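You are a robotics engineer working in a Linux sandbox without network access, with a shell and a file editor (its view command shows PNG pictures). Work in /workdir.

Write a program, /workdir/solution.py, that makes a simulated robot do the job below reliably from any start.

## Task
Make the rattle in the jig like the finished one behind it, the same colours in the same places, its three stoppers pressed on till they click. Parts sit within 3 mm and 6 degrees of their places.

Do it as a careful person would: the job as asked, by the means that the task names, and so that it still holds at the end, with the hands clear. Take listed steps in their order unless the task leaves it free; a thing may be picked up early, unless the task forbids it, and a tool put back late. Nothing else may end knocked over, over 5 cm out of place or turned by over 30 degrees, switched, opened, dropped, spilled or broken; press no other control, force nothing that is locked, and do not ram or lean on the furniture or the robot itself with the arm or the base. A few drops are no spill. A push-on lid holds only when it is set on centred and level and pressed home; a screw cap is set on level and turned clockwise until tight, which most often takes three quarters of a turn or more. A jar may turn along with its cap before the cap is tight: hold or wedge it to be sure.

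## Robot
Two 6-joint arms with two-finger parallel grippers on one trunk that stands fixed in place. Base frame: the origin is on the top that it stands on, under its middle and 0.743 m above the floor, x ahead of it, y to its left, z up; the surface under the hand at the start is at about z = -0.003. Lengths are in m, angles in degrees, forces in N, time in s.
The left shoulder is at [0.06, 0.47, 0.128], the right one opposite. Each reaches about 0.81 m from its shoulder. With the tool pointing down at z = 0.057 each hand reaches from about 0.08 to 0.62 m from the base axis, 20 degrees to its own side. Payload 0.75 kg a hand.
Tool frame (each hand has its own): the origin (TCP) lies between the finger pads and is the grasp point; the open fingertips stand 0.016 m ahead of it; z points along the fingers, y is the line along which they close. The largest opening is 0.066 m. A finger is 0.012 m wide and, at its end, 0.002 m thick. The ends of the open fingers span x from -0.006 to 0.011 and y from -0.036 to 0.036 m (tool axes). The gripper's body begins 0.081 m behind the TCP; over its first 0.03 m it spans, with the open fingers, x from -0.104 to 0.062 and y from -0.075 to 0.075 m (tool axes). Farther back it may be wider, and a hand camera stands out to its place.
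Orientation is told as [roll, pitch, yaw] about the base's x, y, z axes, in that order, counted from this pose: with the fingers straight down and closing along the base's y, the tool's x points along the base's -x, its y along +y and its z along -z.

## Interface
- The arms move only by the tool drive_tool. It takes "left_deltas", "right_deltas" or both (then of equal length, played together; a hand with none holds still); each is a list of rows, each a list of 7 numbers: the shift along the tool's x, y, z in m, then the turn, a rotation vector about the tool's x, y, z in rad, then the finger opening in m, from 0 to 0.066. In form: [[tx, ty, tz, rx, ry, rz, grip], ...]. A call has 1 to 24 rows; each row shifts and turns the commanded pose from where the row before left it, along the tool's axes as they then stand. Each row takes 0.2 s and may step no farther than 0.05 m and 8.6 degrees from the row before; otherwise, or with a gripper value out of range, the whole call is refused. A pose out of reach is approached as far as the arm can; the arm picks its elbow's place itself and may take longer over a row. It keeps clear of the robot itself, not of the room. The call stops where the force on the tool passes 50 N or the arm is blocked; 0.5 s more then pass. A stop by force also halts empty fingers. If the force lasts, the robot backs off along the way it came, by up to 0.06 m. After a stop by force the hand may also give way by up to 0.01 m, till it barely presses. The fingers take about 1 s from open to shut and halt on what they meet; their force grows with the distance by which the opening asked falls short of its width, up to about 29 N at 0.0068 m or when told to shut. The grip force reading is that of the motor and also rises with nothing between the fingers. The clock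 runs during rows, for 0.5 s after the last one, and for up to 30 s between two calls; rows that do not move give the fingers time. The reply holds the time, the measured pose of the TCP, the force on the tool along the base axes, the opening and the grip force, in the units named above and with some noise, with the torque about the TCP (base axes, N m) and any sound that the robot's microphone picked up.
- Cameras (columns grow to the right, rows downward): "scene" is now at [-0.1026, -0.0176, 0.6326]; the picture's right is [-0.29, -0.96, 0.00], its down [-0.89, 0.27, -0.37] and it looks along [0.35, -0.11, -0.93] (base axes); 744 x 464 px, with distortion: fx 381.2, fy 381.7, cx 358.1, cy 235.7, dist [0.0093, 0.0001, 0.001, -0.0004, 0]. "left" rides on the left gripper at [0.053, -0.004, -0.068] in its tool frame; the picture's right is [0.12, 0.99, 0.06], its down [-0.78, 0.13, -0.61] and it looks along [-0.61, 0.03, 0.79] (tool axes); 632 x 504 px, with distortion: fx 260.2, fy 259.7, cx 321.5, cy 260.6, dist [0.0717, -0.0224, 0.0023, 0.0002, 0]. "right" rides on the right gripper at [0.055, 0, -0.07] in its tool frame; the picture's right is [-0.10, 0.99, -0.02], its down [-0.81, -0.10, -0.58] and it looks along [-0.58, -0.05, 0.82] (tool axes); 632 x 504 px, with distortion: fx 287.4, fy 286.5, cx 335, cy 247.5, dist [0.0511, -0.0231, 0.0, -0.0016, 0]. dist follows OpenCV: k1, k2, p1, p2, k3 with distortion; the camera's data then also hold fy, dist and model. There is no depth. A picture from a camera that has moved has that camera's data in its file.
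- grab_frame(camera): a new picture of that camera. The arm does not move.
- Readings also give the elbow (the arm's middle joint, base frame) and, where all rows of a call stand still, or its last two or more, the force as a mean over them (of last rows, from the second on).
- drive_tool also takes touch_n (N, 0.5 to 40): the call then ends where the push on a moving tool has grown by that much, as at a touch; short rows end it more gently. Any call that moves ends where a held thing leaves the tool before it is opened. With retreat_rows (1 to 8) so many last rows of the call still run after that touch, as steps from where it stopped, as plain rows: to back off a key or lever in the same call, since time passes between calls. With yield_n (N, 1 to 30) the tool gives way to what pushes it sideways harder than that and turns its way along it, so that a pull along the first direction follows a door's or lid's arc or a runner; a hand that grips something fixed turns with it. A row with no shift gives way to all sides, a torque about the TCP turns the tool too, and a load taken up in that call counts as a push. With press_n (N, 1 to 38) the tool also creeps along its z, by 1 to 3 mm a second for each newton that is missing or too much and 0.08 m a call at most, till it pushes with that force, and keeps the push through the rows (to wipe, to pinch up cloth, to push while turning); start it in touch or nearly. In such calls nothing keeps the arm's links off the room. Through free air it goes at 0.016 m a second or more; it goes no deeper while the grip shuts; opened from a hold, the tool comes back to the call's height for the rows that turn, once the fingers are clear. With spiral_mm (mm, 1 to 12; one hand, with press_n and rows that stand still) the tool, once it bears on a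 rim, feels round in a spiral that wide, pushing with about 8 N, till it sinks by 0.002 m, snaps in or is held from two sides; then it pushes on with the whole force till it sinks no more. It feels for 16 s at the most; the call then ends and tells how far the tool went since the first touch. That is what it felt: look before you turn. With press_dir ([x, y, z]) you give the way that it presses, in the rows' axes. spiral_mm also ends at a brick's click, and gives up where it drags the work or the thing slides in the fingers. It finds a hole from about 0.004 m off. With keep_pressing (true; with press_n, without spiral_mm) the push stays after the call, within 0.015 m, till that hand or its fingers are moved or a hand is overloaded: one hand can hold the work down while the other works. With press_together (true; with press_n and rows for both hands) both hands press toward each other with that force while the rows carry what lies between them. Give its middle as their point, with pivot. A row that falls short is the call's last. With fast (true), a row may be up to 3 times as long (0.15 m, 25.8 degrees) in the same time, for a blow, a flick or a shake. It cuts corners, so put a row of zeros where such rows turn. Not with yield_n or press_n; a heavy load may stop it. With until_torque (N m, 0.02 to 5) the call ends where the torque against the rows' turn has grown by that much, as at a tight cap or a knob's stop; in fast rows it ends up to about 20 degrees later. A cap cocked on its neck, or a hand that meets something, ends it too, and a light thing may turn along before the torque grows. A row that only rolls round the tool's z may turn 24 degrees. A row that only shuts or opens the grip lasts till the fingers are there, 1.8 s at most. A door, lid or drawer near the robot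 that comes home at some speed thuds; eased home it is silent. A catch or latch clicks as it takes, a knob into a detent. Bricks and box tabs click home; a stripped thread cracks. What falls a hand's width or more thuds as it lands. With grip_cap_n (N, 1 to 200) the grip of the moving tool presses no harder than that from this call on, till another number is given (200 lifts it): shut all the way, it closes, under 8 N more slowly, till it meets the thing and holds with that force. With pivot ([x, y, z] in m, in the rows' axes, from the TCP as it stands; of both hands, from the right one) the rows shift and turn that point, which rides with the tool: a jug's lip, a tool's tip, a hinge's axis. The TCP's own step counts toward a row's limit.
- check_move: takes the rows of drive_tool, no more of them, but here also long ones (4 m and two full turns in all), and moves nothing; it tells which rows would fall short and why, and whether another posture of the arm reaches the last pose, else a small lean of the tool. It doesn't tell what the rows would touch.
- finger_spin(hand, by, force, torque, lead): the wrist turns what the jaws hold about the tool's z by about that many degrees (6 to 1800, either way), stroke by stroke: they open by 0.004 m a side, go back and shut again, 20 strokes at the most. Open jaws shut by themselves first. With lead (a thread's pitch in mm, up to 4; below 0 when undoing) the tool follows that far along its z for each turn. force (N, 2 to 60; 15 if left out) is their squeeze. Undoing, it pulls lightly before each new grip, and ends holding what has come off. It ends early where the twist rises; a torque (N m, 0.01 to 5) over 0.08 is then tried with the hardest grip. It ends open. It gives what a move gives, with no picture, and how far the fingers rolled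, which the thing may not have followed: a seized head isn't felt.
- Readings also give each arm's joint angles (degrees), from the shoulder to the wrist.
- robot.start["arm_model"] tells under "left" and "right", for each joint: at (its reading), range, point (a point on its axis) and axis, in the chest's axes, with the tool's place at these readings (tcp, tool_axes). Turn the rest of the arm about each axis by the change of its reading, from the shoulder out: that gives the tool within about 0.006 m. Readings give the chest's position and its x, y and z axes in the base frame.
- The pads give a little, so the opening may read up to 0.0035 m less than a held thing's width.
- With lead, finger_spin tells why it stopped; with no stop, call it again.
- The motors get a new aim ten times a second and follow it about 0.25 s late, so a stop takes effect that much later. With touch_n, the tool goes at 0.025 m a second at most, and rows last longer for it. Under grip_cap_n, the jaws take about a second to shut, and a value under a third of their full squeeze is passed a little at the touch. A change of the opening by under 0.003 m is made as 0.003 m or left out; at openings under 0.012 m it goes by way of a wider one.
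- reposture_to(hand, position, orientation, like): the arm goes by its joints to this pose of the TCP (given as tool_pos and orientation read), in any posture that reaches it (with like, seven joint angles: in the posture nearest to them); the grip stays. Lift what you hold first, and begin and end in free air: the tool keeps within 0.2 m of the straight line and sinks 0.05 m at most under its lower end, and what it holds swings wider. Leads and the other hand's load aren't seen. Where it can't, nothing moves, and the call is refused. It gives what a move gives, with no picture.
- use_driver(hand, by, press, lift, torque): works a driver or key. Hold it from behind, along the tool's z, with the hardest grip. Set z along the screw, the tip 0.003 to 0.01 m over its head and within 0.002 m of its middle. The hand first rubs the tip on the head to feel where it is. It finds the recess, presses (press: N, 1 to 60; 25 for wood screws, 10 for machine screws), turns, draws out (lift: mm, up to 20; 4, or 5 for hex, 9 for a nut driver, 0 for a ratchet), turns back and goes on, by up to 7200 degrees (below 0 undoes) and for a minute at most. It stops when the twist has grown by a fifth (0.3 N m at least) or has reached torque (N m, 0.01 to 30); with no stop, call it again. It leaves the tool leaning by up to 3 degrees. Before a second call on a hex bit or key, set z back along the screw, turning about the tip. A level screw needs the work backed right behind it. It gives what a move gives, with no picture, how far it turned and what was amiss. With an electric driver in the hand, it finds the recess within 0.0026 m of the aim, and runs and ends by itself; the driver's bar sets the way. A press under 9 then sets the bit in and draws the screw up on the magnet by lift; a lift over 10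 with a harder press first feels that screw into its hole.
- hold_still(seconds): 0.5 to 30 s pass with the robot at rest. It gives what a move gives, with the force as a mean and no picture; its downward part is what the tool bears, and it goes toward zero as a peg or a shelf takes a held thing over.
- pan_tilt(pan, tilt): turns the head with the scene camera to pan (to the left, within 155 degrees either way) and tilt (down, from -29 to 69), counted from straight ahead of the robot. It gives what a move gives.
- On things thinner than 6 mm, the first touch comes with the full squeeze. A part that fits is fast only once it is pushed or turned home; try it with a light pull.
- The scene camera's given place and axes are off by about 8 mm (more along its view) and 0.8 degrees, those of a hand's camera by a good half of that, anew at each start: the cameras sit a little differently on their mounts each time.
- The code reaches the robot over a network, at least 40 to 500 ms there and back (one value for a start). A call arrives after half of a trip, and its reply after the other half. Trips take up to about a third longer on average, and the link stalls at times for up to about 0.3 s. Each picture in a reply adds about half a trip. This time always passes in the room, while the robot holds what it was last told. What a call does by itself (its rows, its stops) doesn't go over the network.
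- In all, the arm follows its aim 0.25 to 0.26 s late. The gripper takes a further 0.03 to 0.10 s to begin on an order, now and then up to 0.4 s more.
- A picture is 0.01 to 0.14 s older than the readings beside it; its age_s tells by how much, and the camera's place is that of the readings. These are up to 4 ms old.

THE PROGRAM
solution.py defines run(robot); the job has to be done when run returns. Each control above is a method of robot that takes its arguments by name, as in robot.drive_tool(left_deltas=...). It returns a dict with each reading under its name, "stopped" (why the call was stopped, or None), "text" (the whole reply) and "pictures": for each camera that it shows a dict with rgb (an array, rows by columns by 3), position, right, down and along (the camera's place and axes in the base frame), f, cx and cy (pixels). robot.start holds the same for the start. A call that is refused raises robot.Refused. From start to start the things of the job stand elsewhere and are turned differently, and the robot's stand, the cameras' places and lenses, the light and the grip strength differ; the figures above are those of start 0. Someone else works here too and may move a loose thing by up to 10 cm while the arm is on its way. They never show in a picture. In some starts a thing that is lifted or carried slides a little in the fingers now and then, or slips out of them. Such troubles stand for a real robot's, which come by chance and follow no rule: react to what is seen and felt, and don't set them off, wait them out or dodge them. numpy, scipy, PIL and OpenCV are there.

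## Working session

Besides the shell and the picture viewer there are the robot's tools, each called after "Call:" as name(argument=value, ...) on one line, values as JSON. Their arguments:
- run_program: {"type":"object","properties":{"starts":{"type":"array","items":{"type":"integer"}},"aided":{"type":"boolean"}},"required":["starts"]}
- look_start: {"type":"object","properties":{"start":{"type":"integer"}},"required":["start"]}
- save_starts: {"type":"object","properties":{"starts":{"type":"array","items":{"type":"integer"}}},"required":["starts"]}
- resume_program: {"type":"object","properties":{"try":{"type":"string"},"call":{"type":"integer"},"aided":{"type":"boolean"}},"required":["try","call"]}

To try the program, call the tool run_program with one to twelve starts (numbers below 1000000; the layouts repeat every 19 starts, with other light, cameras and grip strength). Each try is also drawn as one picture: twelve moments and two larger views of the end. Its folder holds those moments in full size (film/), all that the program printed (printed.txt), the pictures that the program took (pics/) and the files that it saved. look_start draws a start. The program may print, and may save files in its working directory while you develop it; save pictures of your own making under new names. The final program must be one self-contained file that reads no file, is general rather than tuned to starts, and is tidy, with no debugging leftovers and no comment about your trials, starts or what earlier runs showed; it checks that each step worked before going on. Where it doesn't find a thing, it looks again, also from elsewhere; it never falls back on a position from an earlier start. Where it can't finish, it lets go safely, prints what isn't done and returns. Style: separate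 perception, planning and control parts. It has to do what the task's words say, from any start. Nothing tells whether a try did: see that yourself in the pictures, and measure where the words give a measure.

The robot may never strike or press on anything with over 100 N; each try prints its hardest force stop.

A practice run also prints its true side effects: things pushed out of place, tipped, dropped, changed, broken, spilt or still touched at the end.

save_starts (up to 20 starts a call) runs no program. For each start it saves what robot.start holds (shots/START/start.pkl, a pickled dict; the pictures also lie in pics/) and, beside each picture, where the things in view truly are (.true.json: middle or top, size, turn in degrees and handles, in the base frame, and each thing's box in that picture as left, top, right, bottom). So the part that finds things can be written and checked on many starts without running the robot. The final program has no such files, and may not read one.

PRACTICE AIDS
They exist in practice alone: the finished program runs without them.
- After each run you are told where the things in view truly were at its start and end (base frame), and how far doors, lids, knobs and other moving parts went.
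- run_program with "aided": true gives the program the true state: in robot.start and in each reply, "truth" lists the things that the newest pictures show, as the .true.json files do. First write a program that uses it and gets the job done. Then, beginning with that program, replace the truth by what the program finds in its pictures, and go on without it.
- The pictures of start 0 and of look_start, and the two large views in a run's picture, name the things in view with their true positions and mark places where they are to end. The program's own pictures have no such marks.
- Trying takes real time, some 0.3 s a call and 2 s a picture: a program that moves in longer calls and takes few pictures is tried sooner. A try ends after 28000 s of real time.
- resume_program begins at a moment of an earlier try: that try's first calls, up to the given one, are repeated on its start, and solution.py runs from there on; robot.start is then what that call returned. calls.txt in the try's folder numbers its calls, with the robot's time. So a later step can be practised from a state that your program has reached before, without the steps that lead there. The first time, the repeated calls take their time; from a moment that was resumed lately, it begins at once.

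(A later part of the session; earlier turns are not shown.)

```bash
cd /workdir && cat src/30* src/32*
```

```text
# ======================================================================================
# Perception: pictures and edge fitting
# ======================================================================================


class View:
    """A picture with its lens; pose is the best known place of its camera."""

    def __init__(self, name, picture):
        self.name = name
        self.rgb = np.asarray(picture["rgb"], np.float32)
        self.focal = np.array([picture["f"], picture.get("fy", picture["f"])])
        self.centre = np.array([picture["cx"], picture["cy"]])
        self.distortion = np.array(picture.get("dist", np.zeros(5)), float)
        axes = np.transpose([picture["right"], picture["down"], picture["along"]])
        self.nominal = frame(Rotation.from_matrix(axes).as_matrix(), picture["position"])
        self.pose = self.nominal
        self.hidden = np.zeros(self.rgb.shape[:2], np.uint8)
        self.joints = self.tool = self.opening = None
        self.cache = {}

    def pixels(self, points):
        """Where points given in the camera's frame appear."""
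        flat = points[..., :2] / np.maximum(points[..., 2:], 0.01)
        x, y = np.moveaxis(np.clip(flat, -2, 2), -1, 0)
        k1, k2, p1, p2, k3 = self.distortion
        r2 = np.minimum(x * x + y * y, 2.5)
        gain = 1 + r2 * (k1 + r2 * (k2 + r2 * k3))
        skew = np.stack([2 * p1 * x * y + p2 * (r2 + 2 * x * x), 2 * p2 * x * y + p1 * (r2 + 2 * y * y)], -1)
        return (flat * gain[..., None] + skew) * self.focal + self.centre

    def project(self, points):
        """Where points given in the base frame appear."""
        return self.pixels(apply(invert(self.pose), points))

    def sample(self, pixels, image=None):
        image = self.rgb if image is None else image
        grid = np.asarray(pixels, np.float32).reshape(len(pixels), -1, 2)
        values = cv2.remap(image, grid, None, cv2.INTER_LINEAR, borderMode=cv2.BORDER_REPLICATE)
        return values.reshape(pixels.shape[:-1] + image.shape[2:])

    def shows(self, pixels):
        """Which pixels lie well inside the picture and are not hidden."""
        inside = (pixels > 4).all(-1) & (pixels < np.array(self.hidden.shape[::-1]) - 5).all(-1)
        central = length((pixels - self.centre) / self.focal) < 1.4
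        return inside & central & (self.sample(pixels, self.hidden) == 0)

    def hide(self, points, margin=3):
        """Mark the picture of a convex body as of no use."""
        points = apply(invert(self.pose), points)
        front, behind = points[points[:, 2] > 0.01][:, None], points[points[:, 2] <= 0.01]
        cut = front + (behind - front) * (front[..., 2:] - 0.01) / (front - behind)[..., 2:]
        if len(front):
            hull = cv2.convexHull(np.round(self.pixels(np.vstack([*front, *cut]))).astype(np.int32))
            cv2.fillConvexPoly(self.hidden, hull, 255)
            cv2.polylines(self.hidden, [hull], True, 255, 2 * margin + 1)

    def without(self, bodies, margin=3):
        """A copy of this view in which more convex bodies are hidden."""
        other = object.__new__(View)
        other.__dict__.update(self.__dict__, hidden=self.hidden.copy())
        for points in bodies:
            other.hide(points, margin)
        return other


def warmth(colours):
    """Positive on wood, near zero on grey, negative on the table."""
    return (colours[..., 0] - colours[..., 2]) / (colours[..., 0] + colours[..., 2] + 20)


def brightness(colours):
    return np.log(colours.mean(-1) + 12)


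def chroma(colours):
    """Red against green and green against blue: much the same in light and in shade."""
    return (colours[..., :2] - colours[..., 1:]) / (colours[..., :2] + colours[..., 1:] + 16)


def silhouette(points, eye, count):
    """Evenly spread points on the outline of a convex body that is seen from the eye."""
    rays = (points - eye) @ turn_between(-UP, unit(points.mean(0) - eye))
    flat = rays[:, :2] / rays[:, 2:]
    order = cv2.convexHull(flat.astype(np.float32), returnPoints=False)[:, 0]
    order = np.r_[order, order[0]]
    way = np.r_[0, np.cumsum(length(np.diff(flat[order], axis=0)))]
    return np.stack([np.interp(np.arange(count) / count * way[-1], way, values) for values in points[order].T], 1)


def outward_normals(to_pixels, points, tangents, outward):
    """The unit normals of an outline in the picture."""
    here = to_pixels(points)
    normals = unit((to_pixels(points + 1e-4 * tangents) - here)[:, ::-1] * [-1, 1])
    return normals * np.sign(((to_pixels(points + 1e-4 * outward) - here) * normals).sum(1))[:, None]


def profiles(view, pixels, normals, reach):
    """The colours along each normal, pixel by pixel."""
    lines = pixels[:, None] + normals[:, None] * np.arange(-reach, reach + 1)[:, None]
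    along = (normals[:, ::-1] * [-1, 1])[:, None]
    return sum(view.sample(lines + side * along) for side in (-1, 0, 1)) / 3


def summit(values, peak):
    """The place of each row's peak, to a fraction of a column."""
    before, top, after = (values[np.arange(len(peak)), peak + k] for k in (-1, 0, 1))
    return peak + np.clip(0.5 * (after - before) / np.maximum(2 * top - before - after, 1e-3), -1, 1)


def find_edges(view, pixels, normals, reach, inwardness, any_step=0.0):
    """Search along each normal for the step from inside to outside: its place and its strength."""
    colours = profiles(view, pixels, normals, reach + 3)
    level, logs = (uniform_filter1d(values, 3, 1) for values in (inwardness(colours), np.log(colours + 30)))
    drop = level[:, 1:-5] - level[:, 5:-1] + any_step * length(logs[:, 2:-4] - logs[:, 4:-2])
    best = (drop * np.exp(-0.35 * np.linspace(-1, 1, 2 * reach + 1) ** 2)).argmax(1)
    rows = np.arange(len(best))
    slope = length(colours[:, 2:] - colours[:, :-2])
    peak = best + 1 + slope[rows[:, None], best[:, None] + [1, 2, 3]].argmax(1)
    return pixels + normals * (summit(slope, peak) - reach - 2)[:, None], drop[rows, best]


def find_ridges(view, pixels, normals, reach):
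    """Search along each normal for a thin white line: its place and its strength."""
    level = uniform_filter1d(profiles(view, pixels, normals, reach + 4).min(-1), 3, 1)
    ridge = level[:, 3:-3] - (level[:, :-6] + level[:, 6:]) / 2
    peak = 1 + ridge[:, 1:-1].argmax(1)
    strength = (level[:, 3:-3] + 30) / (np.maximum(level[:, :-6], level[:, 6:]) + 30) - 1
    return pixels + normals * (summit(ridge, peak) - reach - 1)[:, None], strength[np.arange(len(peak)), peak]


def solve(residuals, values, mean, covariance, tolerance, rounds=3):
    """Robust least squares with a Gaussian prior: the best values and their covariance."""
    prior = invert(covariance)
    for _ in range(rounds):
        errors = residuals(values)
        slopes = np.stack([residuals(values + step) - errors for step in 1e-6 * np.eye(len(values))], 1) / 1e-6
        change = np.zeros(len(values))
        for _ in range(4):
            weighted = slopes.T / (1 + ((errors + slopes @ change) / tolerance) ** 2)
            information = weighted @ slopes + prior
            change = -np.linalg.solve(information, weighted @ errors + prior @ (values - mean))
        values = values + change
    return values, invert(information)


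@dataclass
class Fit:
    values: np.ndarray
    covariance: np.ndarray
    matched: int = 0
    tried: int = 1

    @property
    def quality(self):
        return self.matched / self.tried


def fit_outline(measure, values, mean, covariance, reaches):
    """Fit a model to edges that are sought ever closer to it.

    measure(values, reach) gives the number of edge points sought and a function that tells, for
    any values, by how many pixels the model misses those that were found.
    """
    fit = Fit(values, covariance)
    for reach in reaches:
        tried, residuals = measure(fit.values, reach)
        if tried < 8:
            return Fit(values, covariance)
        best, spread = solve(residuals, fit.values, mean, covariance, max(0.6, reach / 4), rounds=2)
        fit = Fit(best, spread, int((abs(residuals(best)) < 1.0).sum()), tried)
    return fit
# ======================================================================================
# Perception: the jig, the boards and the calibration of arms and cameras
# ======================================================================================

JIG_BOXES = np.concatenate([[PLATE], RAILS, STICK, PINS])
JIG_WARMTH = np.array([0] + [1] * 6 + [0] * 3 + [-1])  # the last entry is the table
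FIRST_PIN, SCREW = 7, -2


def first_hit(boxes, eye, points):
    """The box that each ray from the eye meets first (-1: none), and at what share of its way."""
    shares = (boxes - eye) / (points - eye + 1e-12)[:, None, None]
    enter, leave = shares.min(2).max(-1), shares.max(2).min(-1)
    enter = np.where((enter < leave) & (enter > 0), enter, np.inf)
    return np.where(np.isfinite(enter.min(1)), enter.argmin(1), -1), enter.min(1)


def seat(pin, layer):
    """The pose of a part on the stick."""
    return frame(origin=[PIN_X[pin], 0, SEATS[layer]])


def stack_bodies(pose, filled):
    """The parts on a stick that holds so many on each pin, as convex bodies."""
    return [apply(pose @ seat(pin, layer), LAYERS[layer].points * 1.08)
            for pin, count in enumerate(filled) for layer in range(count)]


def jig_outline(eye, focal, filled):
    """The points of the jig's outline seen from the eye: tangents, outward ways, owners, signs."""
    pieces = []
    for owner, box in enumerate(JIG_BOXES[:5]):
        for axis, side, level in itertools.product((0, 1), repeat=3):
            along = np.arange(box[0, axis] + 2 * MM, box[1, axis] - MM, 4 * MM)
            points = np.tile([box[side, 0], box[side, 1], box[level, 2]], (len(along), 1))
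            points[:, axis] = along
            pieces.append((points, np.eye(3)[axis], np.eye(3)[1 - axis] * (2 * side - 1) + UP * (2 * level - 1), owner))
    for number, x in enumerate(PIN_X):
        loop = silhouette(PIN + [x, 0, 0], eye, 50)
        bare = loop[:, 2] > np.r_[PADDLE_TOP, SEATS + [shape.half for shape in LAYERS]][filled[number]] + 3 * MM
        pieces.append((loop[bare], unit(np.roll(loop, 1, 0) - np.roll(loop, -1, 0))[bare],
                       (loop - loop.mean(0))[bare], FIRST_PIN + number))
    ring = circle(1.0, count=10)
    pieces += [(screw + SCREW_RADIUS * ring, np.cross(UP, ring), ring, SCREW) for screw in SCREWS]
    points, tangents, outward = (np.vstack([np.broadcast_to(piece[k], piece[0].shape) for piece in pieces])
                                 for k in range(3))
    owners = np.concatenate([np.full(len(piece[0]), piece[3]) for piece in pieces])

    across = unit(np.cross(tangents, points - eye))
    outward = across * np.sign((across * outward).sum(1))[:, None]
    pixel = outward * length(points - eye)[:, None] / focal
    inside, beside, outside = (first_hit(JIG_BOXES, eye, points + k * pixel)[0] for k in (-1.5, 0.5, 3))
    signs = np.sign(JIG_WARMTH[inside] - JIG_WARMTH[outside])
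    clean = (inside == owners) & (signs != 0) & (JIG_WARMTH[beside] == JIG_WARMTH[outside])
    seen = np.where(owners == SCREW, first_hit(JIG_BOXES, eye, points)[1] > 0.99, clean | (owners >= FIRST_PIN))
    seen &= (length(pixel) < 1.1 * MM) | ((owners >= 0) & (owners < FIRST_PIN))
    return points[seen], tangents[seen], outward[seen], owners[seen], signs[seen]


def relief(boxes, levels, step):
    """A grid of points on top of some boxes and on the table around them, and how warm each should look."""
    points = plane_grid(*abs(boxes[..., :2]).max((0, 1)) + 0.016, step)
    pattern = np.full(points.shape[:2], -0.7, np.float32)
    for box, level in zip(boxes, levels):
        covered = ((points >= box[0]) & (points <= box[1]))[..., :2].all(-1)
        pattern[covered], points[covered, 2] = level, box[1, 2]
    return points, cv2.GaussianBlur(pattern, (0, 0), 0.8)


def match_from_above(view, boxes, levels, around, span, turns):
    """Find a flat pattern of warm and cool boxes near a pose: how well it matches, and its pose."""
    step = 4 * MM
    points, pattern = relief(boxes, levels, step)
    warm = cv2.GaussianBlur(warmth(view.rgb), (0, 0), 0.8)
    warm[view.hidden > 0] = np.percentile(warm, 30)
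    grid = plane_grid(*points[-1, -1, :2] + span, step, boxes[0, 1, 2])
    best = (-1.0, around)
    for angle in turns:
        pose = around @ frame(turn(z=angle))
        scores = cv2.matchTemplate(view.sample(view.project(apply(pose, grid)), warm), pattern, cv2.TM_CCOEFF_NORMED)
        _, score, _, place = cv2.minMaxLoc(scores)
        if score > best[0]:
            offset = (np.array(place) - (np.array(scores.shape[::-1]) - 1) / 2) * step
            best = (score, pose @ frame(origin=[*offset, 0]))
    return best


class Calibration:
    """A Gaussian estimate of the joints' offsets, the cameras' mounts and the jig's pose and scale."""

    JOINTS = {"left": slice(0, 6), "right": slice(6, 12)}
    MOUNT = {"left": slice(12, 18), "right": slice(18, 24), "scene": slice(24, 30)}
    JIG = slice(30, 35)
    WOBBLE = slice(35, 41)  # what the model leaves unexplained in one picture
    PLAY = slice(41, 44)  # the stick's shift and turn between the rails

    def __init__(self, kinematics, brackets):
        self.kinematics, self.brackets = kinematics, brackets
        joints = np.radians([2.5, 0.7, 0.7, 5.0, 2.5, 3.5])
        mount = [0.8 * DEG] * 3 + [3 * MM, 3 * MM, 6 * MM]
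        head = [0.8 * DEG] * 3 + [6 * MM, 6 * MM, 12 * MM]
        self.state = np.r_[np.zeros(30), 0.3, 0.0, -4 * MM, 0.0, 1.0]
        self.covariance = np.diag(np.r_[joints, joints, mount, mount, head, 0.3, 0.3, 5 * MM, 1.0, 0.05] ** 2)
        self.play = np.zeros(3)
        self.filled = [0, 0, 0]  # how many parts are on each pin

    @property
    def scale(self):
        return self.state[34]

    @property
    def table(self):
        return self.state[32]

    def offsets(self, side):
        return self.state[self.JOINTS[side]]

    def jig(self, values=None):
        """The jig's frame, with its scale."""
        x, y, z, yaw, scale = (self.state if values is None else values)[self.JIG]
        return frame(turn(z=yaw) * scale, [x, y, z])

    def stick(self, play=None):
        """The stick's frame within the jig's."""
        x, y, angle = self.play if play is None else play
        return frame(turn(z=angle), [x, y - angle * PIN_X[1], 0])

    def mount(self, name, values):
        return self.brackets.get(name, np.eye(4)) @ twist(values[self.MOUNT[name]])

    def carrier(self, view, values):
        """The true pose of the tool or the head that carries a camera."""
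        if view.name == "scene":
            return view.nominal
        return self.kinematics[view.name].forward(view.joints + values[self.JOINTS[view.name]])

    def place(self, view):
        """Give a view the best known poses of its camera and its tool."""
        if view.name != "scene":
            view.joints = self.kinematics[view.name].inverse(view.nominal @ invert(self.brackets[view.name]))
        view.tool = self.carrier(view, self.state)
        view.pose = view.tool @ self.mount(view.name, self.state)

    def learn_from_fingers(self, views):
        """Correct a hand camera's mount by the open fingers' outline, which alone stays sharp in the views' mean."""
        view = views[0].without([])
        view.rgb, opening = np.mean([one.rgb for one in views], 0), np.mean([one.opening for one in views])
        edges = [(TIP_FRONT, TIP_BACK - TIP_FRONT, [0, -1, 1], 10), (TIP_BACK, 0.04 * BACK_EDGE, [-1, -1, 0], 20),
                 (TIP_OUTER, 0.018 * OUTER_EDGE, [1, 0, 1], 16)]
        finger = np.concatenate([[(start + [0, opening / 2, 0] + share * way, way, out)
                                  for share in np.linspace(0.12, 0.88, count)] for start, way, out, count in edges])
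        points, tangents, outward = np.concatenate([finger, finger * [1, -1, 1]]).transpose(1, 0, 2)

        def to_pixels(values, some):
            return view.pixels(apply(invert(self.mount(view.name, values)), some))

        def measure(values, reach):
            found, drop = find_edges(view, to_pixels(values, points), normals, reach, lambda c: -brightness(c))
            return len(points), lambda v: ((to_pixels(v, points) - found) * normals).sum(1)[drop > 0.1]

        normals = outward_normals(lambda some: to_pixels(self.state, some), points, tangents, outward)
        fit = fit_outline(measure, self.state, self.state, self.covariance, (14, 7, 4, 3))
        if fit.quality > 0.75:
            self.state, self.covariance = fit.values, fit.covariance
        return fit.quality > 0.75

    def learn_from_jig(self, view, rough=None):
        """Fit the jig's edges, from a rough state if one is given; gives the stick's frame or None."""
        wobble = [0.15 * DEG] * 3 + [0.5 * MM] * 3 if view.name != "scene" else [0.2 * DEG] * 3 + [3 * MM] * 3
        mean = np.r_[self.state, np.zeros(6), self.play]
        covariance = block_diag(self.covariance, np.diag(np.r_[wobble, 0.4 * MM, 0.4 * MM, 0.2 * DEG] ** 2))

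        def seen_from_camera(values):
            camera = self.carrier(view, values) @ twist(values[self.WOBBLE]) @ self.mount(view.name, values)
            return invert(camera) @ self.jig(values)

        def measure(values, reach):
            pose = seen_from_camera(values)
            outline = jig_outline(invert(pose)[:3, 3], view.focal[0], self.filled)
            pixels = view.pixels(apply(pose, outline[0]))
            uncovered = view.without(stack_bodies(view.pose @ pose, self.filled)).shows(pixels)
            shown = np.where(outline[3] >= FIRST_PIN, view.shows(pixels), uncovered)
            if shown.sum() < 40:
                return 0, None
            points, tangents, outward, owners, signs = (column[shown] for column in outline)
            normals = outward_normals(lambda some: view.pixels(apply(pose, some)), points, tangents, outward)
            pins, screws = (owners >= FIRST_PIN)[:, None], (owners == SCREW)[:, None]

            def to_pixels(v):
                moved = np.where(pins, apply(self.stick(v[self.PLAY]), points), points)
                return view.pixels(apply(seen_from_camera(v), moved))

            def inwardness(colours):
                return np.select([pins, screws], [-length(chroma(colours)), 0.4 * brightness(colours)],
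                                 signs[:, None] * warmth(colours))

            found, drop = find_edges(view, to_pixels(values), normals, reach, inwardness, 0.15 * pins)
            return len(points), lambda v: ((to_pixels(v) - found) * normals).sum(1)[drop > 0.04]

        if rough is None:
            fit = fit_outline(measure, mean, mean, covariance, (4, 3, 2) if view.name == "scene" else (10, 6, 4, 3))
        else:
            fit = fit_outline(measure, np.r_[rough, mean[35:]], mean, covariance, (24, 16, 10, 6, 4, 3))
        if fit.quality < (0.6 if rough is None else 0.7) or fit.matched < 50:
            return None
        self.state, self.covariance, self.play = fit.values[:35], fit.covariance[:35, :35], fit.values[self.PLAY]
        self.place(view)
        return view.pose @ seen_from_camera(fit.values) @ self.stick()

    def find_jig(self, view):
        """Search the head camera's whole picture for the jig."""
        score, pose = match_from_above(view, JIG_BOXES[:7], JIG_WARMTH, frame(origin=[0.25, 0.0, self.table]),
                                       0.4, np.arange(0, 360, 4) * DEG)
        if score < 0.6:
            return False
        self.state[[30, 31, 33]] = *pose[:2, 3], heading(pose[:, 0])
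        return self.learn_from_jig(view) is not None

    def search_jig(self, view):
        """A likely state in which the jig's wood lies on warm pixels, found by ever finer random steps."""
        points, pattern = relief(JIG_BOXES[:7], JIG_WARMTH, 6 * MM)
        warm = cv2.GaussianBlur(warmth(view.rgb), (0, 0), 2.0)

        def to_pixels(values):
            camera = self.carrier(view, values) @ self.mount(view.name, values)
            return view.pixels(apply(invert(camera) @ self.jig(values), points.reshape(-1, 3)))

        best, dice = self.state, np.random.default_rng(0)
        for spread in np.geomspace(1.3, 0.1, 12):
            states = np.vstack([best, dice.multivariate_normal(best, spread ** 2 * self.covariance, 120)])
            pixels = np.array([to_pixels(values) for values in states])
            seen, meant = (np.ma.array(levels, mask=~view.shows(pixels)).anom(1).filled(0)
                           for levels in np.broadcast_arrays(view.sample(pixels, warm), pattern.ravel()))
            best = states[((seen * meant).sum(1) / (length(seen) + 0.1) / (length(meant) + 3)).argmax()]
        return best

    def track_jig(self, view, first=False):
        """The stick's frame in a hand's view, searched for if it is not where expected; else None."""
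        stick = None if first else self.learn_from_jig(view)
        return self.learn_from_jig(view, self.search_jig(view)) if stick is None else stick


def finger_bodies(view):
    """The convex pieces of both fingers, in the base frame."""
    return [apply(view.tool, (piece + [0, view.opening / 2, 0]) * [1, way, 1])
            for piece in (BLADE, KNUCKLE) for way in (1, -1)]
```

```bash
cd /workdir && cat dev/dbg.py; cat dev/lg.py; python3 dev/lg.py 25:105 335 360
```

```text
# ---------------------------------------------------------------- debug hooks (never in the final file)
import pickle, time, traceback, copy, sys
np.set_printoptions(linewidth=220, suppress=True, precision=1)
_ERR = []; _LOG = []; _REC = []; _N = [0]; _TRUTH = {}
def log(*a): _LOG.append(' '.join(str(x) for x in a))
def _short(a):
    if isinstance(a, Thing): return f'<{a.colour} {a.centre*1e3} ax{a.axis*57.3} q{a.score:.2f}>'
    if isinstance(a, Grasp): return f'<grasp {_short(a.pose)} w{a.opening*1e3:.0f} c{a.cost:.1f}>'
    if isinstance(a, View): return f'view{a.n}'
    if isinstance(a, np.ndarray) and a.shape == (4, 4): return f'{a[:3,3]*1e3}y{facing(a)*57.3:.0f}t{a[:2,2]*57.3}'
    if isinstance(a, np.ndarray): return str(a*1e3) if a.size < 7 else 'arr'
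    if isinstance(a, float): return f'{a:.4g}'
    if isinstance(a, (list, tuple)): return '[' + ' '.join(_short(x) for x in a[:8]) + ']'
    return str(a)[:60] if isinstance(a, (str, int, bool, type(None), np.bool_)) else ''
class _Spy:
    def __init__(s, r): s.r = r; s.start = r.start; s.Refused = r.Refused
    def __getattr__(s, name):
        def call(**kw):
            _N[0] += 1
            rep = getattr(s.r, name)(**kw)
            known = ('left_', 'right_', 'chest', 'head', 'clock', 'stopped', 'text', 'pictures', 'truth', 'taken', 'left joints', 'right joints')
            extra = {k: v for k, v in rep.items() if not k.startswith(known)}
            if name == 'drive_tool':
                for side in SIDES:
                    if side + '_deltas' in kw:
                        log(f'    #{_N[0]} t{rep["clock"]:.0f} {side[0]} n{len(kw[side+"_deltas"])}', np.array(rep[side+'_tool_pos'])*1e3, rep[side+'_orientation'], 'F', rep[side+'_ft_force'],
                            f'w{kw[side+"_deltas"][-1][6]*1e3:.1f}>{rep[side+"_opening"]*1e3:.1f}/{rep[side+"_finger_force"]}', {k: v for k, v in kw.items() if 'deltas' not in k} or '', rep['stopped'] or '', extra or '')
                if 'press_n' in kw: log('      TEXT', [l for l in rep['text'].split('\n') if not l.startswith(known)])
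            elif extra: log('    extra', extra)
            for t in rep.get('truth') or []: _TRUTH.setdefault(_N[0], []).append(t)
            return rep
        return call
_vi = View.__init__
def _vinit(s, *a): _vi(s, *a); s.n = _N[0]
View.__init__ = _vinit
def _lite(v):
    if isinstance(v, list): return [_lite(x) for x in v]
    if not isinstance(v, View): return (v.colour, v.pose.copy(), v.score, v.spread) if isinstance(v, Thing) else v
    d = {k: x for k, x in v.__dict__.items() if k not in ('rgb', 'cache', 'hidden')}; d['hidden'] = cv2.imencode('.png', v.hidden)[1]; return d
_DEPTH = []; _SNAP = []
def _plain(x):
    if isinstance(x, Thing): return ('THING', x.colour, x.pose.copy(), x.score, x.spread.copy())
    if isinstance(x, (list, tuple)): return type(x)(map(_plain, x))
    return copy.deepcopy(x)
def _unplain(x):
    if isinstance(x, tuple) and len(x) == 5 and isinstance(x[0], str) and x[0] == 'THING': return Thing(*x[1:])
    if isinstance(x, (list, tuple)): return type(x)(map(_unplain, x))
    return x
def _objs(j): return [j, j.calibration, j.bench, j.arms['left'], j.arms['right']]
def _snap(j, name, args):
    skip = ('robot', 'calibration', 'bench', 'planner', 'arms', 'arm', 'kinematics')
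    _SNAP.append(dict(n=_N[0], name=name, args=_plain(args), side=j.arm.side, state=[{k: _plain(v) for k, v in o.__dict__.items() if k not in skip} for o in _objs(j)]))
def _restore(j, snap):
    for o, d in zip(_objs(j), snap['state']): o.__dict__.update({k: _unplain(v) for k, v in d.items()})
    j.arm = j.arms[snap['side']]; _N[0] = snap['n']
    args = list(_unplain(snap['args']))
    return [min(j.bench.parts, key=lambda p: length(p.centre - a.centre)) if isinstance(a, Thing) else a for a in args]
def _trace(owner, name, quiet_in=(), rec=False, enter=False):
    f = owner[name] if isinstance(owner, dict) else getattr(owner, name, None)
    if f is None: return
    def g(*a, **k):
        quiet = any(q in _DEPTH for q in quiet_in)
        if enter and name in ('mount', 'pick', 'thread', 'set_down', 'press_home', 'recover', 'find', 'pass_on', 'finish', 'turn_over'): _snap(a[0], name, a[1:])
        if enter: log(' ' * len(_DEPTH) + f'>{name}', *map(_short, a))
        pre = copy.deepcopy({q: x for q, x in a[0].__dict__.items() if q != 'kinematics'}) if rec and isinstance(a[0], Calibration) else None
        args = [_lite(x) for x in a[pre is not None:]] if rec else None
        _DEPTH.append(name); t = time.process_time()
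        try: r = f(*a, **k)
        except Exception as e:
            if not getattr(e, 'told', 0): log('!!', name, repr(e)); e.told = 1; _ERR.append(f'{_N[0]}{name}')
            raise
        finally: _DEPTH.pop()
        if rec and not quiet: _REC.append(dict(name=name, ctx=list(_DEPTH), args=args, pre=pre, out=_lite(r), q=_LASTFIT[0]))
        if name == 'check_held': log('      held', _short(a[0].held))
        if name == 'aim': log('      aim-pose', (r - a[0].arm.pose)[:3, 3] * 1e3)
        if not quiet and not (name == 'locate_part' and r is None) and (not enter or r is not None): log(' ' * len(_DEPTH) + f'{name}', *([] if enter else map(_short, a[:3 if name != 'fit_thing' else 2])), '->', _short(r), _LASTFIT[0] if rec else '', f'{time.process_time()-t:.1f}s')
        return r
    if isinstance(owner, dict): owner[name] = g
    else: setattr(owner, name, g)
_LASTFIT = [None]; _fo = fit_outline
def fit_outline(*a):
    f = _fo(*a); _LASTFIT[0] = f'{f.matched}/{f.tried}' + (f' wob{f.values[35:44]*np.r_[[57.3]*3,[1e3]*5,57.3]} tab{f.values[32]*1e3:.1f} s{f.values[34]:.3f}' if len(f.values) > 40 else f' sw{f.values[6]:.2f}'); return f
_trace(globals(), 'fit_thing', ('locate_part',), True); _trace(globals(), 'locate_part', (), True)
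for _n in ('learn_from_jig', 'learn_from_fingers'): _trace(Calibration, _n, (), True)
for _n in ('find_stand', 'read_pattern', 'find_boards'): _trace(Bench, _n)

for _n, _f in list(vars(Assembler).items()):
    if callable(_f) and _n not in ('__init__', 'work_with', 'assemble', 'park', 'insist', 'hand_view', 'follow_leads', 'straddle'): _trace(Assembler, _n, enter=True)
_af = Arm.follow
def _follow(s, path, *a, **k):
    r = _af(s, path, *a, **k); log('      miss', (s.pose - path[-1])[:3, 3] * 1e3, 'dq*10', (s.joints + s.calibration.offsets(s.side) - s.kinematics.inverse(path[-1])) * 573, 'lag', s.lag / s.PLAY); return r
Arm.follow = _follow
_st = Assembler.straddle
def _straddle(s, part, grasp):
    r = _st(s, part, grasp); log('      straddled', r.colour, (apply(invert(s.arm.pose), r.centre) - TIP) * 1e3, 'ax', r.axis @ s.arm.pose[:3, :3] * 57.3); return r
Assembler.straddle = _straddle
_ai = Assembler.__init__; _JOB = []
def _ainit(s, r): _ai(s, r); _JOB.append(s)
Assembler.__init__ = _ainit
_run = run
def run(robot):
    try: _run(_Spy(robot))
    except BaseException: log(traceback.format_exc()); print(traceback.format_exc()[-90:])
    finally:
        open('log.txt', 'w').write('\n'.join(_LOG))
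        print('calls', _N[0], 'cpu', round(time.process_time()), 'filled', _JOB[0].calibration.filled, *_ERR[:12])
        pickle.dump(dict(rec=_REC, snap=_SNAP, truth=_TRUTH, start={k: v for k, v in robot.start.items() if k != 'pictures'}), open('rec.pkl', 'wb'))
import sys,re
a,b=sys.argv[1].split(':'); lo,hi=int(sys.argv[2]),int(sys.argv[3]); skip=sys.argv[4] if len(sys.argv)>4 else 'miss|>check|>find_stick|find_stick|^ *check_held|^ *aim |>aim|>sight|^ *sight|viewpoint|>go|>let_go'
n=0
for l in open(f'/workdir/runs/{int(a):03d}_start{b}/log.txt'):
    m=re.match(r'\s+#(\d+)',l) or re.search(r'view(\d+)',l)
    if m: n=max(n,int(m.group(1)))
    if lo<=n<=hi and not re.search(skip,l):
        l=re.sub(r' +',' ',l.strip()).replace('[ ','[').replace(' ]',']')
        l=re.sub(r'^(fit_thing view\d+) <.*?> ->',r'\1',l); l=re.sub(r'wob\[\S+ \S+ \S+','wob[',l)
        l=re.sub(r" \{'stops so far.*?\}",'',l)
        if l!=globals().get('last'): print(l[:330])
        last=l
#335 t651 l n1 [344. -26.5 37.7] [4.3, 0.9, 89.2] F [-1.9, 3.3, -0.4] w45.6>45.1/0.1
#336 t652 l n1 [344. -25.7 31.3] [4.2, 0.6, 89.5] F [2.3, -4.9, 4.8] w45.6>45.1/0.1
#337 t653 l n1 [344. -26.6 32.4] [4.6, 0.6, 89.5] F [-0.9, 2.8, 1.5] w45.6>45.1/0.1
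#338 t654 l n1 [345.3 -27.1 35.1] [4.1, 1.0, 89.5] F [15.4, -24.6, -1.1] w45.6>45.1/0.1
#339 t655 l n1 [343.8 -25.8 36.] [4.5, 0.7, 89.3] F [0.4, -0.2, -6.6] w45.6>45.1/0.0
#340 t657 l n1 [343.9 -27.2 36.8] [4.5, 1.0, 89.4] F [-2.1, 3.6, -5.3] w45.6>45.1/0.0
learn_from_jig view341 -> [340.2 26.9 1.4]y-270t[0. -0.] 199/226 wob[ 0.2 0.2 -0.1 -0.6 0.8 0.] tab1.5 s0.957 0.1s
fit_thing view341 <yellow [338.9 -38.2 25.] ax[-0.4 0.8 57.3] q0.94> 90/96 sw0.40 0.0s
#342 t659 l n1 [345.7 -27.8 36.1] [3.9, 1.2, 89.4] F [15.5, -25.8, -0.1] w45.6>45.1/0.1
#343 t660 l n1 [344.2 -26.1 34.] [4.3, 0.8, 89.4] F [16.6, -26.2, -0.9] w45.6>45.1/0.0
#344 t661 l n1 [344.5 -27.3 34.] [4.2, 1.2, 89.4] F [14.4, -22.8, -1.2] w45.6>45.1/0.1
learn_from_jig view345 -> [340.1 26.9 1.3]y90t[0. 0.] 196/216 wob[ 0. 0. -0.2 -0.4 0.7 0.] tab1.5 s0.957 0.1s
fit_thing view345 <yellow [338.7 -38.3 24.9] ax[-0.2 0.7 57.3] q0.95> 91/96 sw0.43 0.0s
straddled yellow [-0.2 1.7 -7.4] ax [-0.4 0.2 -57.3]
#346 t664 l n3 [344. -27.5 36.] [4.2, 1.1, 89.4] F [8.0, -12.3, -0.1] w22.5>28.6/12.2 {'grip_cap_n': 12}
#347 t666 l n3 [344. -27.5 36.] [4.2, 1.1, 89.4] F [7.6, -11.1, -0.1] w22.5>28.6/11.5 {'grip_cap_n': 12}
#348 t668 l n4 [344.2 -28.3 68.2] [4.2, 1.5, 88.9] F [-2.8, 4.5, -5.0] w22.5>28.6/11.7
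fit_thing view349 <yellow [339.7 -39.7 57.3] ax[-0.4 0.9 57.3] q0.93> 71/76 sw0.46 0.0s
held <yellow [2.8 0.3 10.9] ax[-0.4 0.4 -57.3] q0.93>
>thread 0
#350 t672 l n24 [333.1 -7.9 104.8] [3.6, 3.3, 62.3] F [4.3, -8.5, 2.0] w22.5>21.6/0.1 stopped in row 6 (left hand): the held thing left the tool; the commanded pose is now the measured one
!! go Mishap('stopped in row 6 (left hand): the held thing left the tool; the commanded pose is now the measured one')
>recover
#351 t673 l n3 [333.1 -7.2 104.4] [3.6, 3.1, 62.3] F [6.0, -9.3, 3.2] w40.5>40.6/0.0 {'grip_cap_n': 200}
#352 t675 l n4 [333.2 -7.2 131.5] [3.8, 3.0, 62.0] F [-14.7, 22.3, -6.7] w40.5>40.6/0.2
>survey
#353 t680 l n19 [255.7 464.3 240.3] [-5.4, 0.7, -1.4] F [9.2, -0.9, 5.9] w40.5>40.6/0.1
go -> [262.8 469.9 239.4]y0t[0. 0.] 0.0s
>head_view 0 60
head_view -> view355 0.0s
learn_from_jig view355 -> [340.4 26.9 1.6]y90t[0. -0.1] 197/248 wob[ -0. 0.3 -0.1 -0.4 0.7 0.] tab1.6 s0.957 0.1s
fit_thing view355 <wood [240.3 -266.5 1.6] ax[-0. 0. 57.3] q0.99> 145/147 sw-0.76 0.0s
fit_thing view355 <wood [361. 341.3 1.6] ax[-0. 0. 57.3] q0.97> 145/150 sw-0.50 0.0s
find_boards view355 -> True 0.7s
survey -> True 1.8s
>mount yellow 0
>seated yellow 0 0.7
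#357 t691 l n24 [325.1 0.1 96.5] [-1.5, -3.0, -157.9] F [-11.0, 19.6, -3.9] w66.0>65.5/0.1
go -> [331.4 -2.8 101.7]y-157t[0. 0.] 0.0s
learn_from_jig view358 -> [339.8 26.3 2.]y-270t[-0. -0.] 184/240 wob[ 0.3 -0.6 0.3 -0.4 0.9 0.] tab1.7 s0.957 0.1s
fit_thing view358 <yellow [339.6 3.1 47.7] ax[0.5 4.5 57.1] q0.34> 33/96 sw-0.96 0.0s
fit_thing view358 <yellow [339.9 6.8 32.6] ax[-1.2 -1.2 57.3] q0.53> 51/96 sw-1.27 0.0s
#359 t695 l n10 [329.2 12.9 102.4] [2.6, -3.4, 156.1] F [10.3, -15.7, 3.7] w66.0>65.5/0.0
go -> [327. 6.9 101.7]y-203t[0. 0.] 0.1s
learn_from_jig view360 -> [340.1 26.5 2.3]y90t[-0.1 0.1] 266/339 wob[ -0.2 -0.4 0.6 -0.2 0.9 -0.] tab1.7 s0.957 0.1s
fit_thing view360 <yellow [338.4 5.9 57.4] ax[0.8 0.6 57.3] q0.24> 23/96 sw-0.04 0.0s
fit_thing view360 <yellow [340.5 6.3 31.2] ax[-1.4 1. 57.3] q0.59> 57/96 sw-1.07 0.0s
seated -> False 0.5s
mount -> False 0.5s
>mount yellow 0
>find yellow
>inspect [328.5 -18.5 11.5]
```

```bash
cd /workdir && grep -nE "^ *held|straddled|!!|>mount|>set_down|>thread" runs/025_start105/log.txt | sed -E 's/ +/ /g' | cut -c1-130 | awk 'NR>20 && NR<140'
```

```text
496: held <green [3.7 0.3 8.7] ax[ -1.1 0.1 -57.3] q0.95>
508: held <green [3.7 0.3 8.7] ax[ -1.1 0.2 -57.3] q0.95>
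524:>mount yellow 2
570: straddled yellow [ 0.3 0.5 -7.8] ax [ -0.9 0.6 -57.3]
577: held <yellow [ 3.5 -0.1 6.2] ax[ -0.6 0.1 -57.3] q0.95>
579: >set_down 
596:>mount yellow 2
642: straddled yellow [-0.1 -1. -6.2] ax [ -1. 0.3 -57.3]
649: held <yellow [ 1. 0.3 10.2] ax[ -0.5 0.1 -57.3] q0.93>
651: >thread 2
660: held <yellow [ 1. 0.3 10.3] ax[ -0.4 0. -57.3] q0.92>
674: held <yellow [ 1. 0.3 10.3] ax[ -0.4 0. -57.3] q0.92>
698: held <yellow [ 1. 0.3 10.3] ax[ -0.3 0. -57.3] q0.92>
714:>mount white 0
765: straddled white [-0.9 -0.1 -4.2] ax [ -1.6 0.7 -57.3]
773: held <white [ 1.4 0.1 11.8] ax[ -1. -0.8 -57.3] q0.87>
775: >thread 0
784: held <white [ 1.5 0.1 11.6] ax[ 0.1 -1.4 -57.3] q0.97>
806: held <white [ 1.7 0. 11.4] ax[ 1.2 -1.1 -57.3] q0.97>
820: held <white [ 2. -0. 11.] ax[ 2.4 -1.5 -57.2] q0.97>
836:>mount black 1
879: straddled black [ 0.4 0.5 -4.1] ax [ 3.9 0.3 -57.2]
886: held <black [ 4.1 -0.2 11. ] ax[ 3.7 0.3 -57.2] q1.00>
888: >thread 1
897: held <black [ 4.3 -0.3 10.6] ax[ 3.8 0.8 -57.2] q1.00>
912: held <black [ 4.2 -0.4 10.6] ax[ 3.1 1.9 -57.2] q0.87>
925: held <black [ 4.5 -0.2 10.3] ax[ 4.9 0.5 -57.1] q0.84>
941:>mount blue 2
1007: straddled blue [ 0.2 0.1 -5.8] ax [ 1.5 0.4 -57.3]
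1015: held <blue [2.4 0. 9.2] ax[ -0.7 -1.9 -57.3] q0.77>
1017: >thread 2
1026: held <blue [2.3 0.1 9.5] ax[ -0.1 -0.9 -57.3] q0.97>
1042: held <blue [2.2 0.1 9.6] ax[ 0.2 -1.3 -57.3] q1.00>
1054: held <blue [1.9 0.2 9.9] ax[ 1.3 -1.3 -57.3] q1.00>
1070:>mount yellow 0
1110: straddled yellow [ 0.6 0.2 -6.6] ax [ -8.8 -0.3 -56.6]
1117: held <yellow [ 3.3 -0.1 7.5] ax[ -8.8 -0.3 -56.6] q1.00>
1119: >set_down 
1136:>mount yellow 0
1198: straddled yellow [-0.2 1.7 -7.4] ax [ -0.4 0.2 -57.3]
1205: held <yellow [ 2.8 0.3 10.9] ax[ -0.4 0.4 -57.3] q0.93>
1207: >thread 0
1210:!! go Mishap('stopped in row 6 (left hand): the held thing left the tool; the commanded pose is now the measured one')
1227:>mount yellow 0
1245:>mount yellow 0
1325: straddled yellow [ 0. -1.6 0.3] ax [33.5 -1.3 46.4]
1332: held <yellow [ 4.7 0.1 14.3] ax[33.7 -0.5 46.3] q1.00>
1334: >set_down 
1352:>mount yellow 0
1411: straddled yellow [ 0.9 0.6 -0.2] ax [33.5 -0.7 46.5]
1418: held <yellow [ 2.8 -0.1 15.4] ax[32.6 -1.8 47.1] q1.00>
1420: >set_down 
1436:>mount yellow 0
1473: straddled yellow [ 0.7 0.5 -0.5] ax [33.6 -1. 46.4]
1480: held <yellow [ 3.3 -0.1 15.7] ax[33.3 -2.1 46.6] q1.00>
1482: >set_down 
1486:!! go Mishap('stopped in row 5 (left hand): the held thing left the tool; the commanded pose is now the measured one')
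1503:>mount yellow 0
1563:!! sight Mishap('the part is no longer where it was')
1568:>mount yellow 0
1659: straddled yellow [ 0.4 -1. 0.8] ax [32.7 -0.2 47.1]
1666: held <yellow [ 2.1 0.1 16.4] ax[33.9 -0.4 46.2] q1.00>
1668: >set_down 
1685:>mount yellow 0
1734: straddled yellow [0.3 0.2 0.5] ax [32.9 -0.6 46.9]
1741: held <yellow [ 3.5 0.2 16.2] ax[33.6 -0.7 46.4] q1.00>
1743: >set_down 
1764:>mount yellow 0
1796: straddled yellow [ 1.1 -0.5 -0.4] ax [33. -0.7 46.8]
1803: held <yellow [ 3.9 0.1 15.6] ax[33.7 -0.6 46.3] q1.00>
1805: >set_down 
1820:>mount yellow 0
1869: straddled yellow [ 0.6 -1.2 0.8] ax [32.3 -0.5 47.4]
1876: held <yellow [ 3.5 0.3 16.4] ax[32.6 -0.6 47.2] q1.00>
1878: >set_down 
1899:>mount yellow 0
1950: straddled yellow [-0.3 -1.7 0.9] ax [33. -1.2 46.8]
1957: held <yellow [ 2.7 0. 15.6] ax[33.9 -0.6 46.2] q1.00>
1959: >set_down 
1974:>mount yellow 0
2027: straddled yellow [-0.4 -0.7 1.3] ax [32.4 -0.2 47.3]
2034: held <yellow [ 3.4 0.2 16.3] ax[33. -0.7 46.8] q1.00>
2036: >set_down 
2040:!! go Mishap('stopped in row 23 (left hand): the held thing left the tool; the commanded pose is now the measured one')
2057:>mount yellow 0
2127: straddled yellow [ 0.7 0.3 -2.6] ax [ -0.6 -0.2 -57.3]
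2136: held <yellow [ 4.8 0.1 14.3] ax[ -1. -0.5 -57.3] q0.97>
2138: >thread 0
2147: held <yellow [ 4.6 0.2 14.5] ax[ -1.1 -0.5 -57.3] q0.97>
2161: held <yellow [ 4.6 0.2 14.6] ax[ -0.9 -0.5 -57.3] q0.96>
2183: held <yellow [ 4.6 0.2 14.6] ax[ -0.9 -0.6 -57.3] q0.97>
2199:>mount red 1
2252: straddled red [-0.1 -0.6 -5.5] ax [ -1.4 -0.3 -57.3]
2259: held <red [ 4.2 -0.1 10.6] ax[ -1.6 -0.4 -57.3] q1.00>
2261: >set_down 
2282:>mount red 1
2326: straddled red [ 0.6 0.1 -7.1] ax [ -0.3 0.1 -57.3]
2333: held <red [ 3.7 0.3 10.2] ax[ 0.1 -0. -57.3] q0.91>
2335: >thread 1
2344: held <red [ 3.8 0.3 10.1] ax[ -0.2 -0. -57.3] q0.96>
2358: held <red [ 3.8 0.3 10. ] ax[ -0.3 -0.1 -57.3] q0.88>
2384: held <red [ 3.9 0.2 10. ] ax[ -0.4 -0. -57.3] q0.94>
2400:>mount green 2
2445: straddled green [ 0.3 0.5 -5.9] ax [ -9.1 -0.4 -56.6]
2452: held <green [ 2.5 -0. 10.3] ax[ -9. 0. -56.6] q0.96>
2454: >set_down 
2471:>mount green 2
2515: straddled green [ 0.2 0.4 -5.6] ax [ -0.3 -0. -57.3]
2522: held <green [ 2.6 0.3 10.6] ax[ -0.6 -0.1 -57.3] q0.99>
2524: >thread 2
2533: held <green [ 2.7 0.2 10.6] ax[ -0.6 -0.1 -57.3] q1.00>
2547: held <green [ 2.7 0.2 10.6] ax[ -0.6 -0.1 -57.3] q0.97>
2565: held <green [ 2.7 0.2 10.6] ax[ -0.6 -0.1 -57.3] q0.97>
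2581:>mount orange 0
2672: straddled orange [-0.4 -0.5 -5. ] ax [ -1.8 0.4 -57.3]
2679: held <orange [ 2.5 0.1 11.4] ax[ -2.4 -0.2 -57.2] q0.90>
2681: >thread 0
2693: held <orange [ 2.5 0.1 11.5] ax[ -2.5 -1.1 -57.2] q0.80>
2707: held <orange [ 2.3 0.1 11.7] ax[ -2.1 -0.9 -57.3] q0.93>
```

```bash
cd /workdir && ls runs/025_start105; cat runs/025_start105/printed.txt; ls runs/025_start105/film
```

```text
calls.txt
film
film.png
log.txt
pics
printed.txt
rec.pkl
solution.py
calls 917 cpu 139 filled [4, 4, 4] 350go 446go 469sight 630go
00_0s.png
01_47s.png
02_100s.png
03_164s.png
04_269s.png
05_422s.png
06_653s.png
07_801s.png
08_973s.png
09_1214s.png
10_1435s.png
11_1738s.png
```

```bash
cd /workdir && python3 dev/lg.py 25:106 648 657 | cut -c1-200; cat dev/p2.py; cd dev && python3 p2.py 25:106:653 25:106:655 25:106:730 25:106:811
```

```text
#648 t834 r n1 [263.4 -187.1 81.8] [2.7, -5.4, 2.8] F [3.3, -0.5, 4.3] w9.4>15.4/17.7
#649 t835 r n1 [263.3 -187.1 81.8] [2.8, -5.2, 3.1] F [4.0, -1.8, 6.0] w9.4>15.4/17.4
#650 t836 r n1 [263.5 -187. 81.8] [3.0, -5.0, 3.0] F [9.4, 4.0, 9.9] w9.4>15.4/17.3
#651 t837 r n1 [263.5 -187. 81.8] [3.1, -4.9, 2.7] F [6.7, -1.7, 7.3] w9.4>15.4/17.1
#652 t838 r n1 [263.4 -187. 81.8] [3.1, -4.9, 2.8] F [6.5, -2.1, 8.3] w9.4>15.4/17.6
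#653 t838 r n1 [263.4 -187. 81.8] [3.2, -4.8, 3.0] F [3.9, -3.4, 8.8] w9.4>15.4/17.1
#654 t840 r n6 [264.7 -185.2 75.9] [3.5, -6.1, 2.4] F [7.7, -0.9, 17.8] w9.4>15.6/18.0
fit_thing view655 <orange [266.7 -183.3 66.3] ax[-4.7 -4. 57.] q0.43> 13/29 sw-0.54 0.0s
fit_thing view655 <orange [266.8 -183.3 66.2] ax[-4.8 -4.1 57.] q0.37> 11/29 sw-0.59 0.0s
fit_thing view655 <sunlit orange [266.8 -183.3 66.1] ax[-4.9 -3.9 57.] q0.47> 14/29 sw-0.63 0.0s
fit_thing view655 <sunlit orange [266.8 -183.2 66.2] ax[-4.7 -3.7 57.] q0.43> 13/30 sw-0.62 0.0s
!! check_held Mishap('the part does not sit in the fingers')
>recover
#656 t842 r n4 [254.6 -184.4 95.2] [3.1, -4.8, 2.8] F [0.0, -0.9, -9.0] w9.4>15.4/17.8
>set_down
>lay
#657 t846 r n16 [70.7 -175.1 39.4] [-0.1, -1.8, 86.1] F [0.5, 3.0, 5.9] w9.4>15.4/17.2
go -> [70.2 -177.9 36.]y88t[-0.1 2.3] 0.1s
# pictures from several runs: RUN:START:view ...
from rec import *
import sys
ims=[]
for a in sys.argv[1:]:
    r,n=a.rsplit(':',1); m=picmap(r); n=min(m,key=lambda k:abs(k-int(n)-.1))
    im=cv2.imread(m[n]); cv2.putText(im,f'{r} {n}',(5,20),0,.7,(255,0,255),2); ims.append(im)
cv2.imwrite('v.png',mont(ims,min(3,len(ims))))
```

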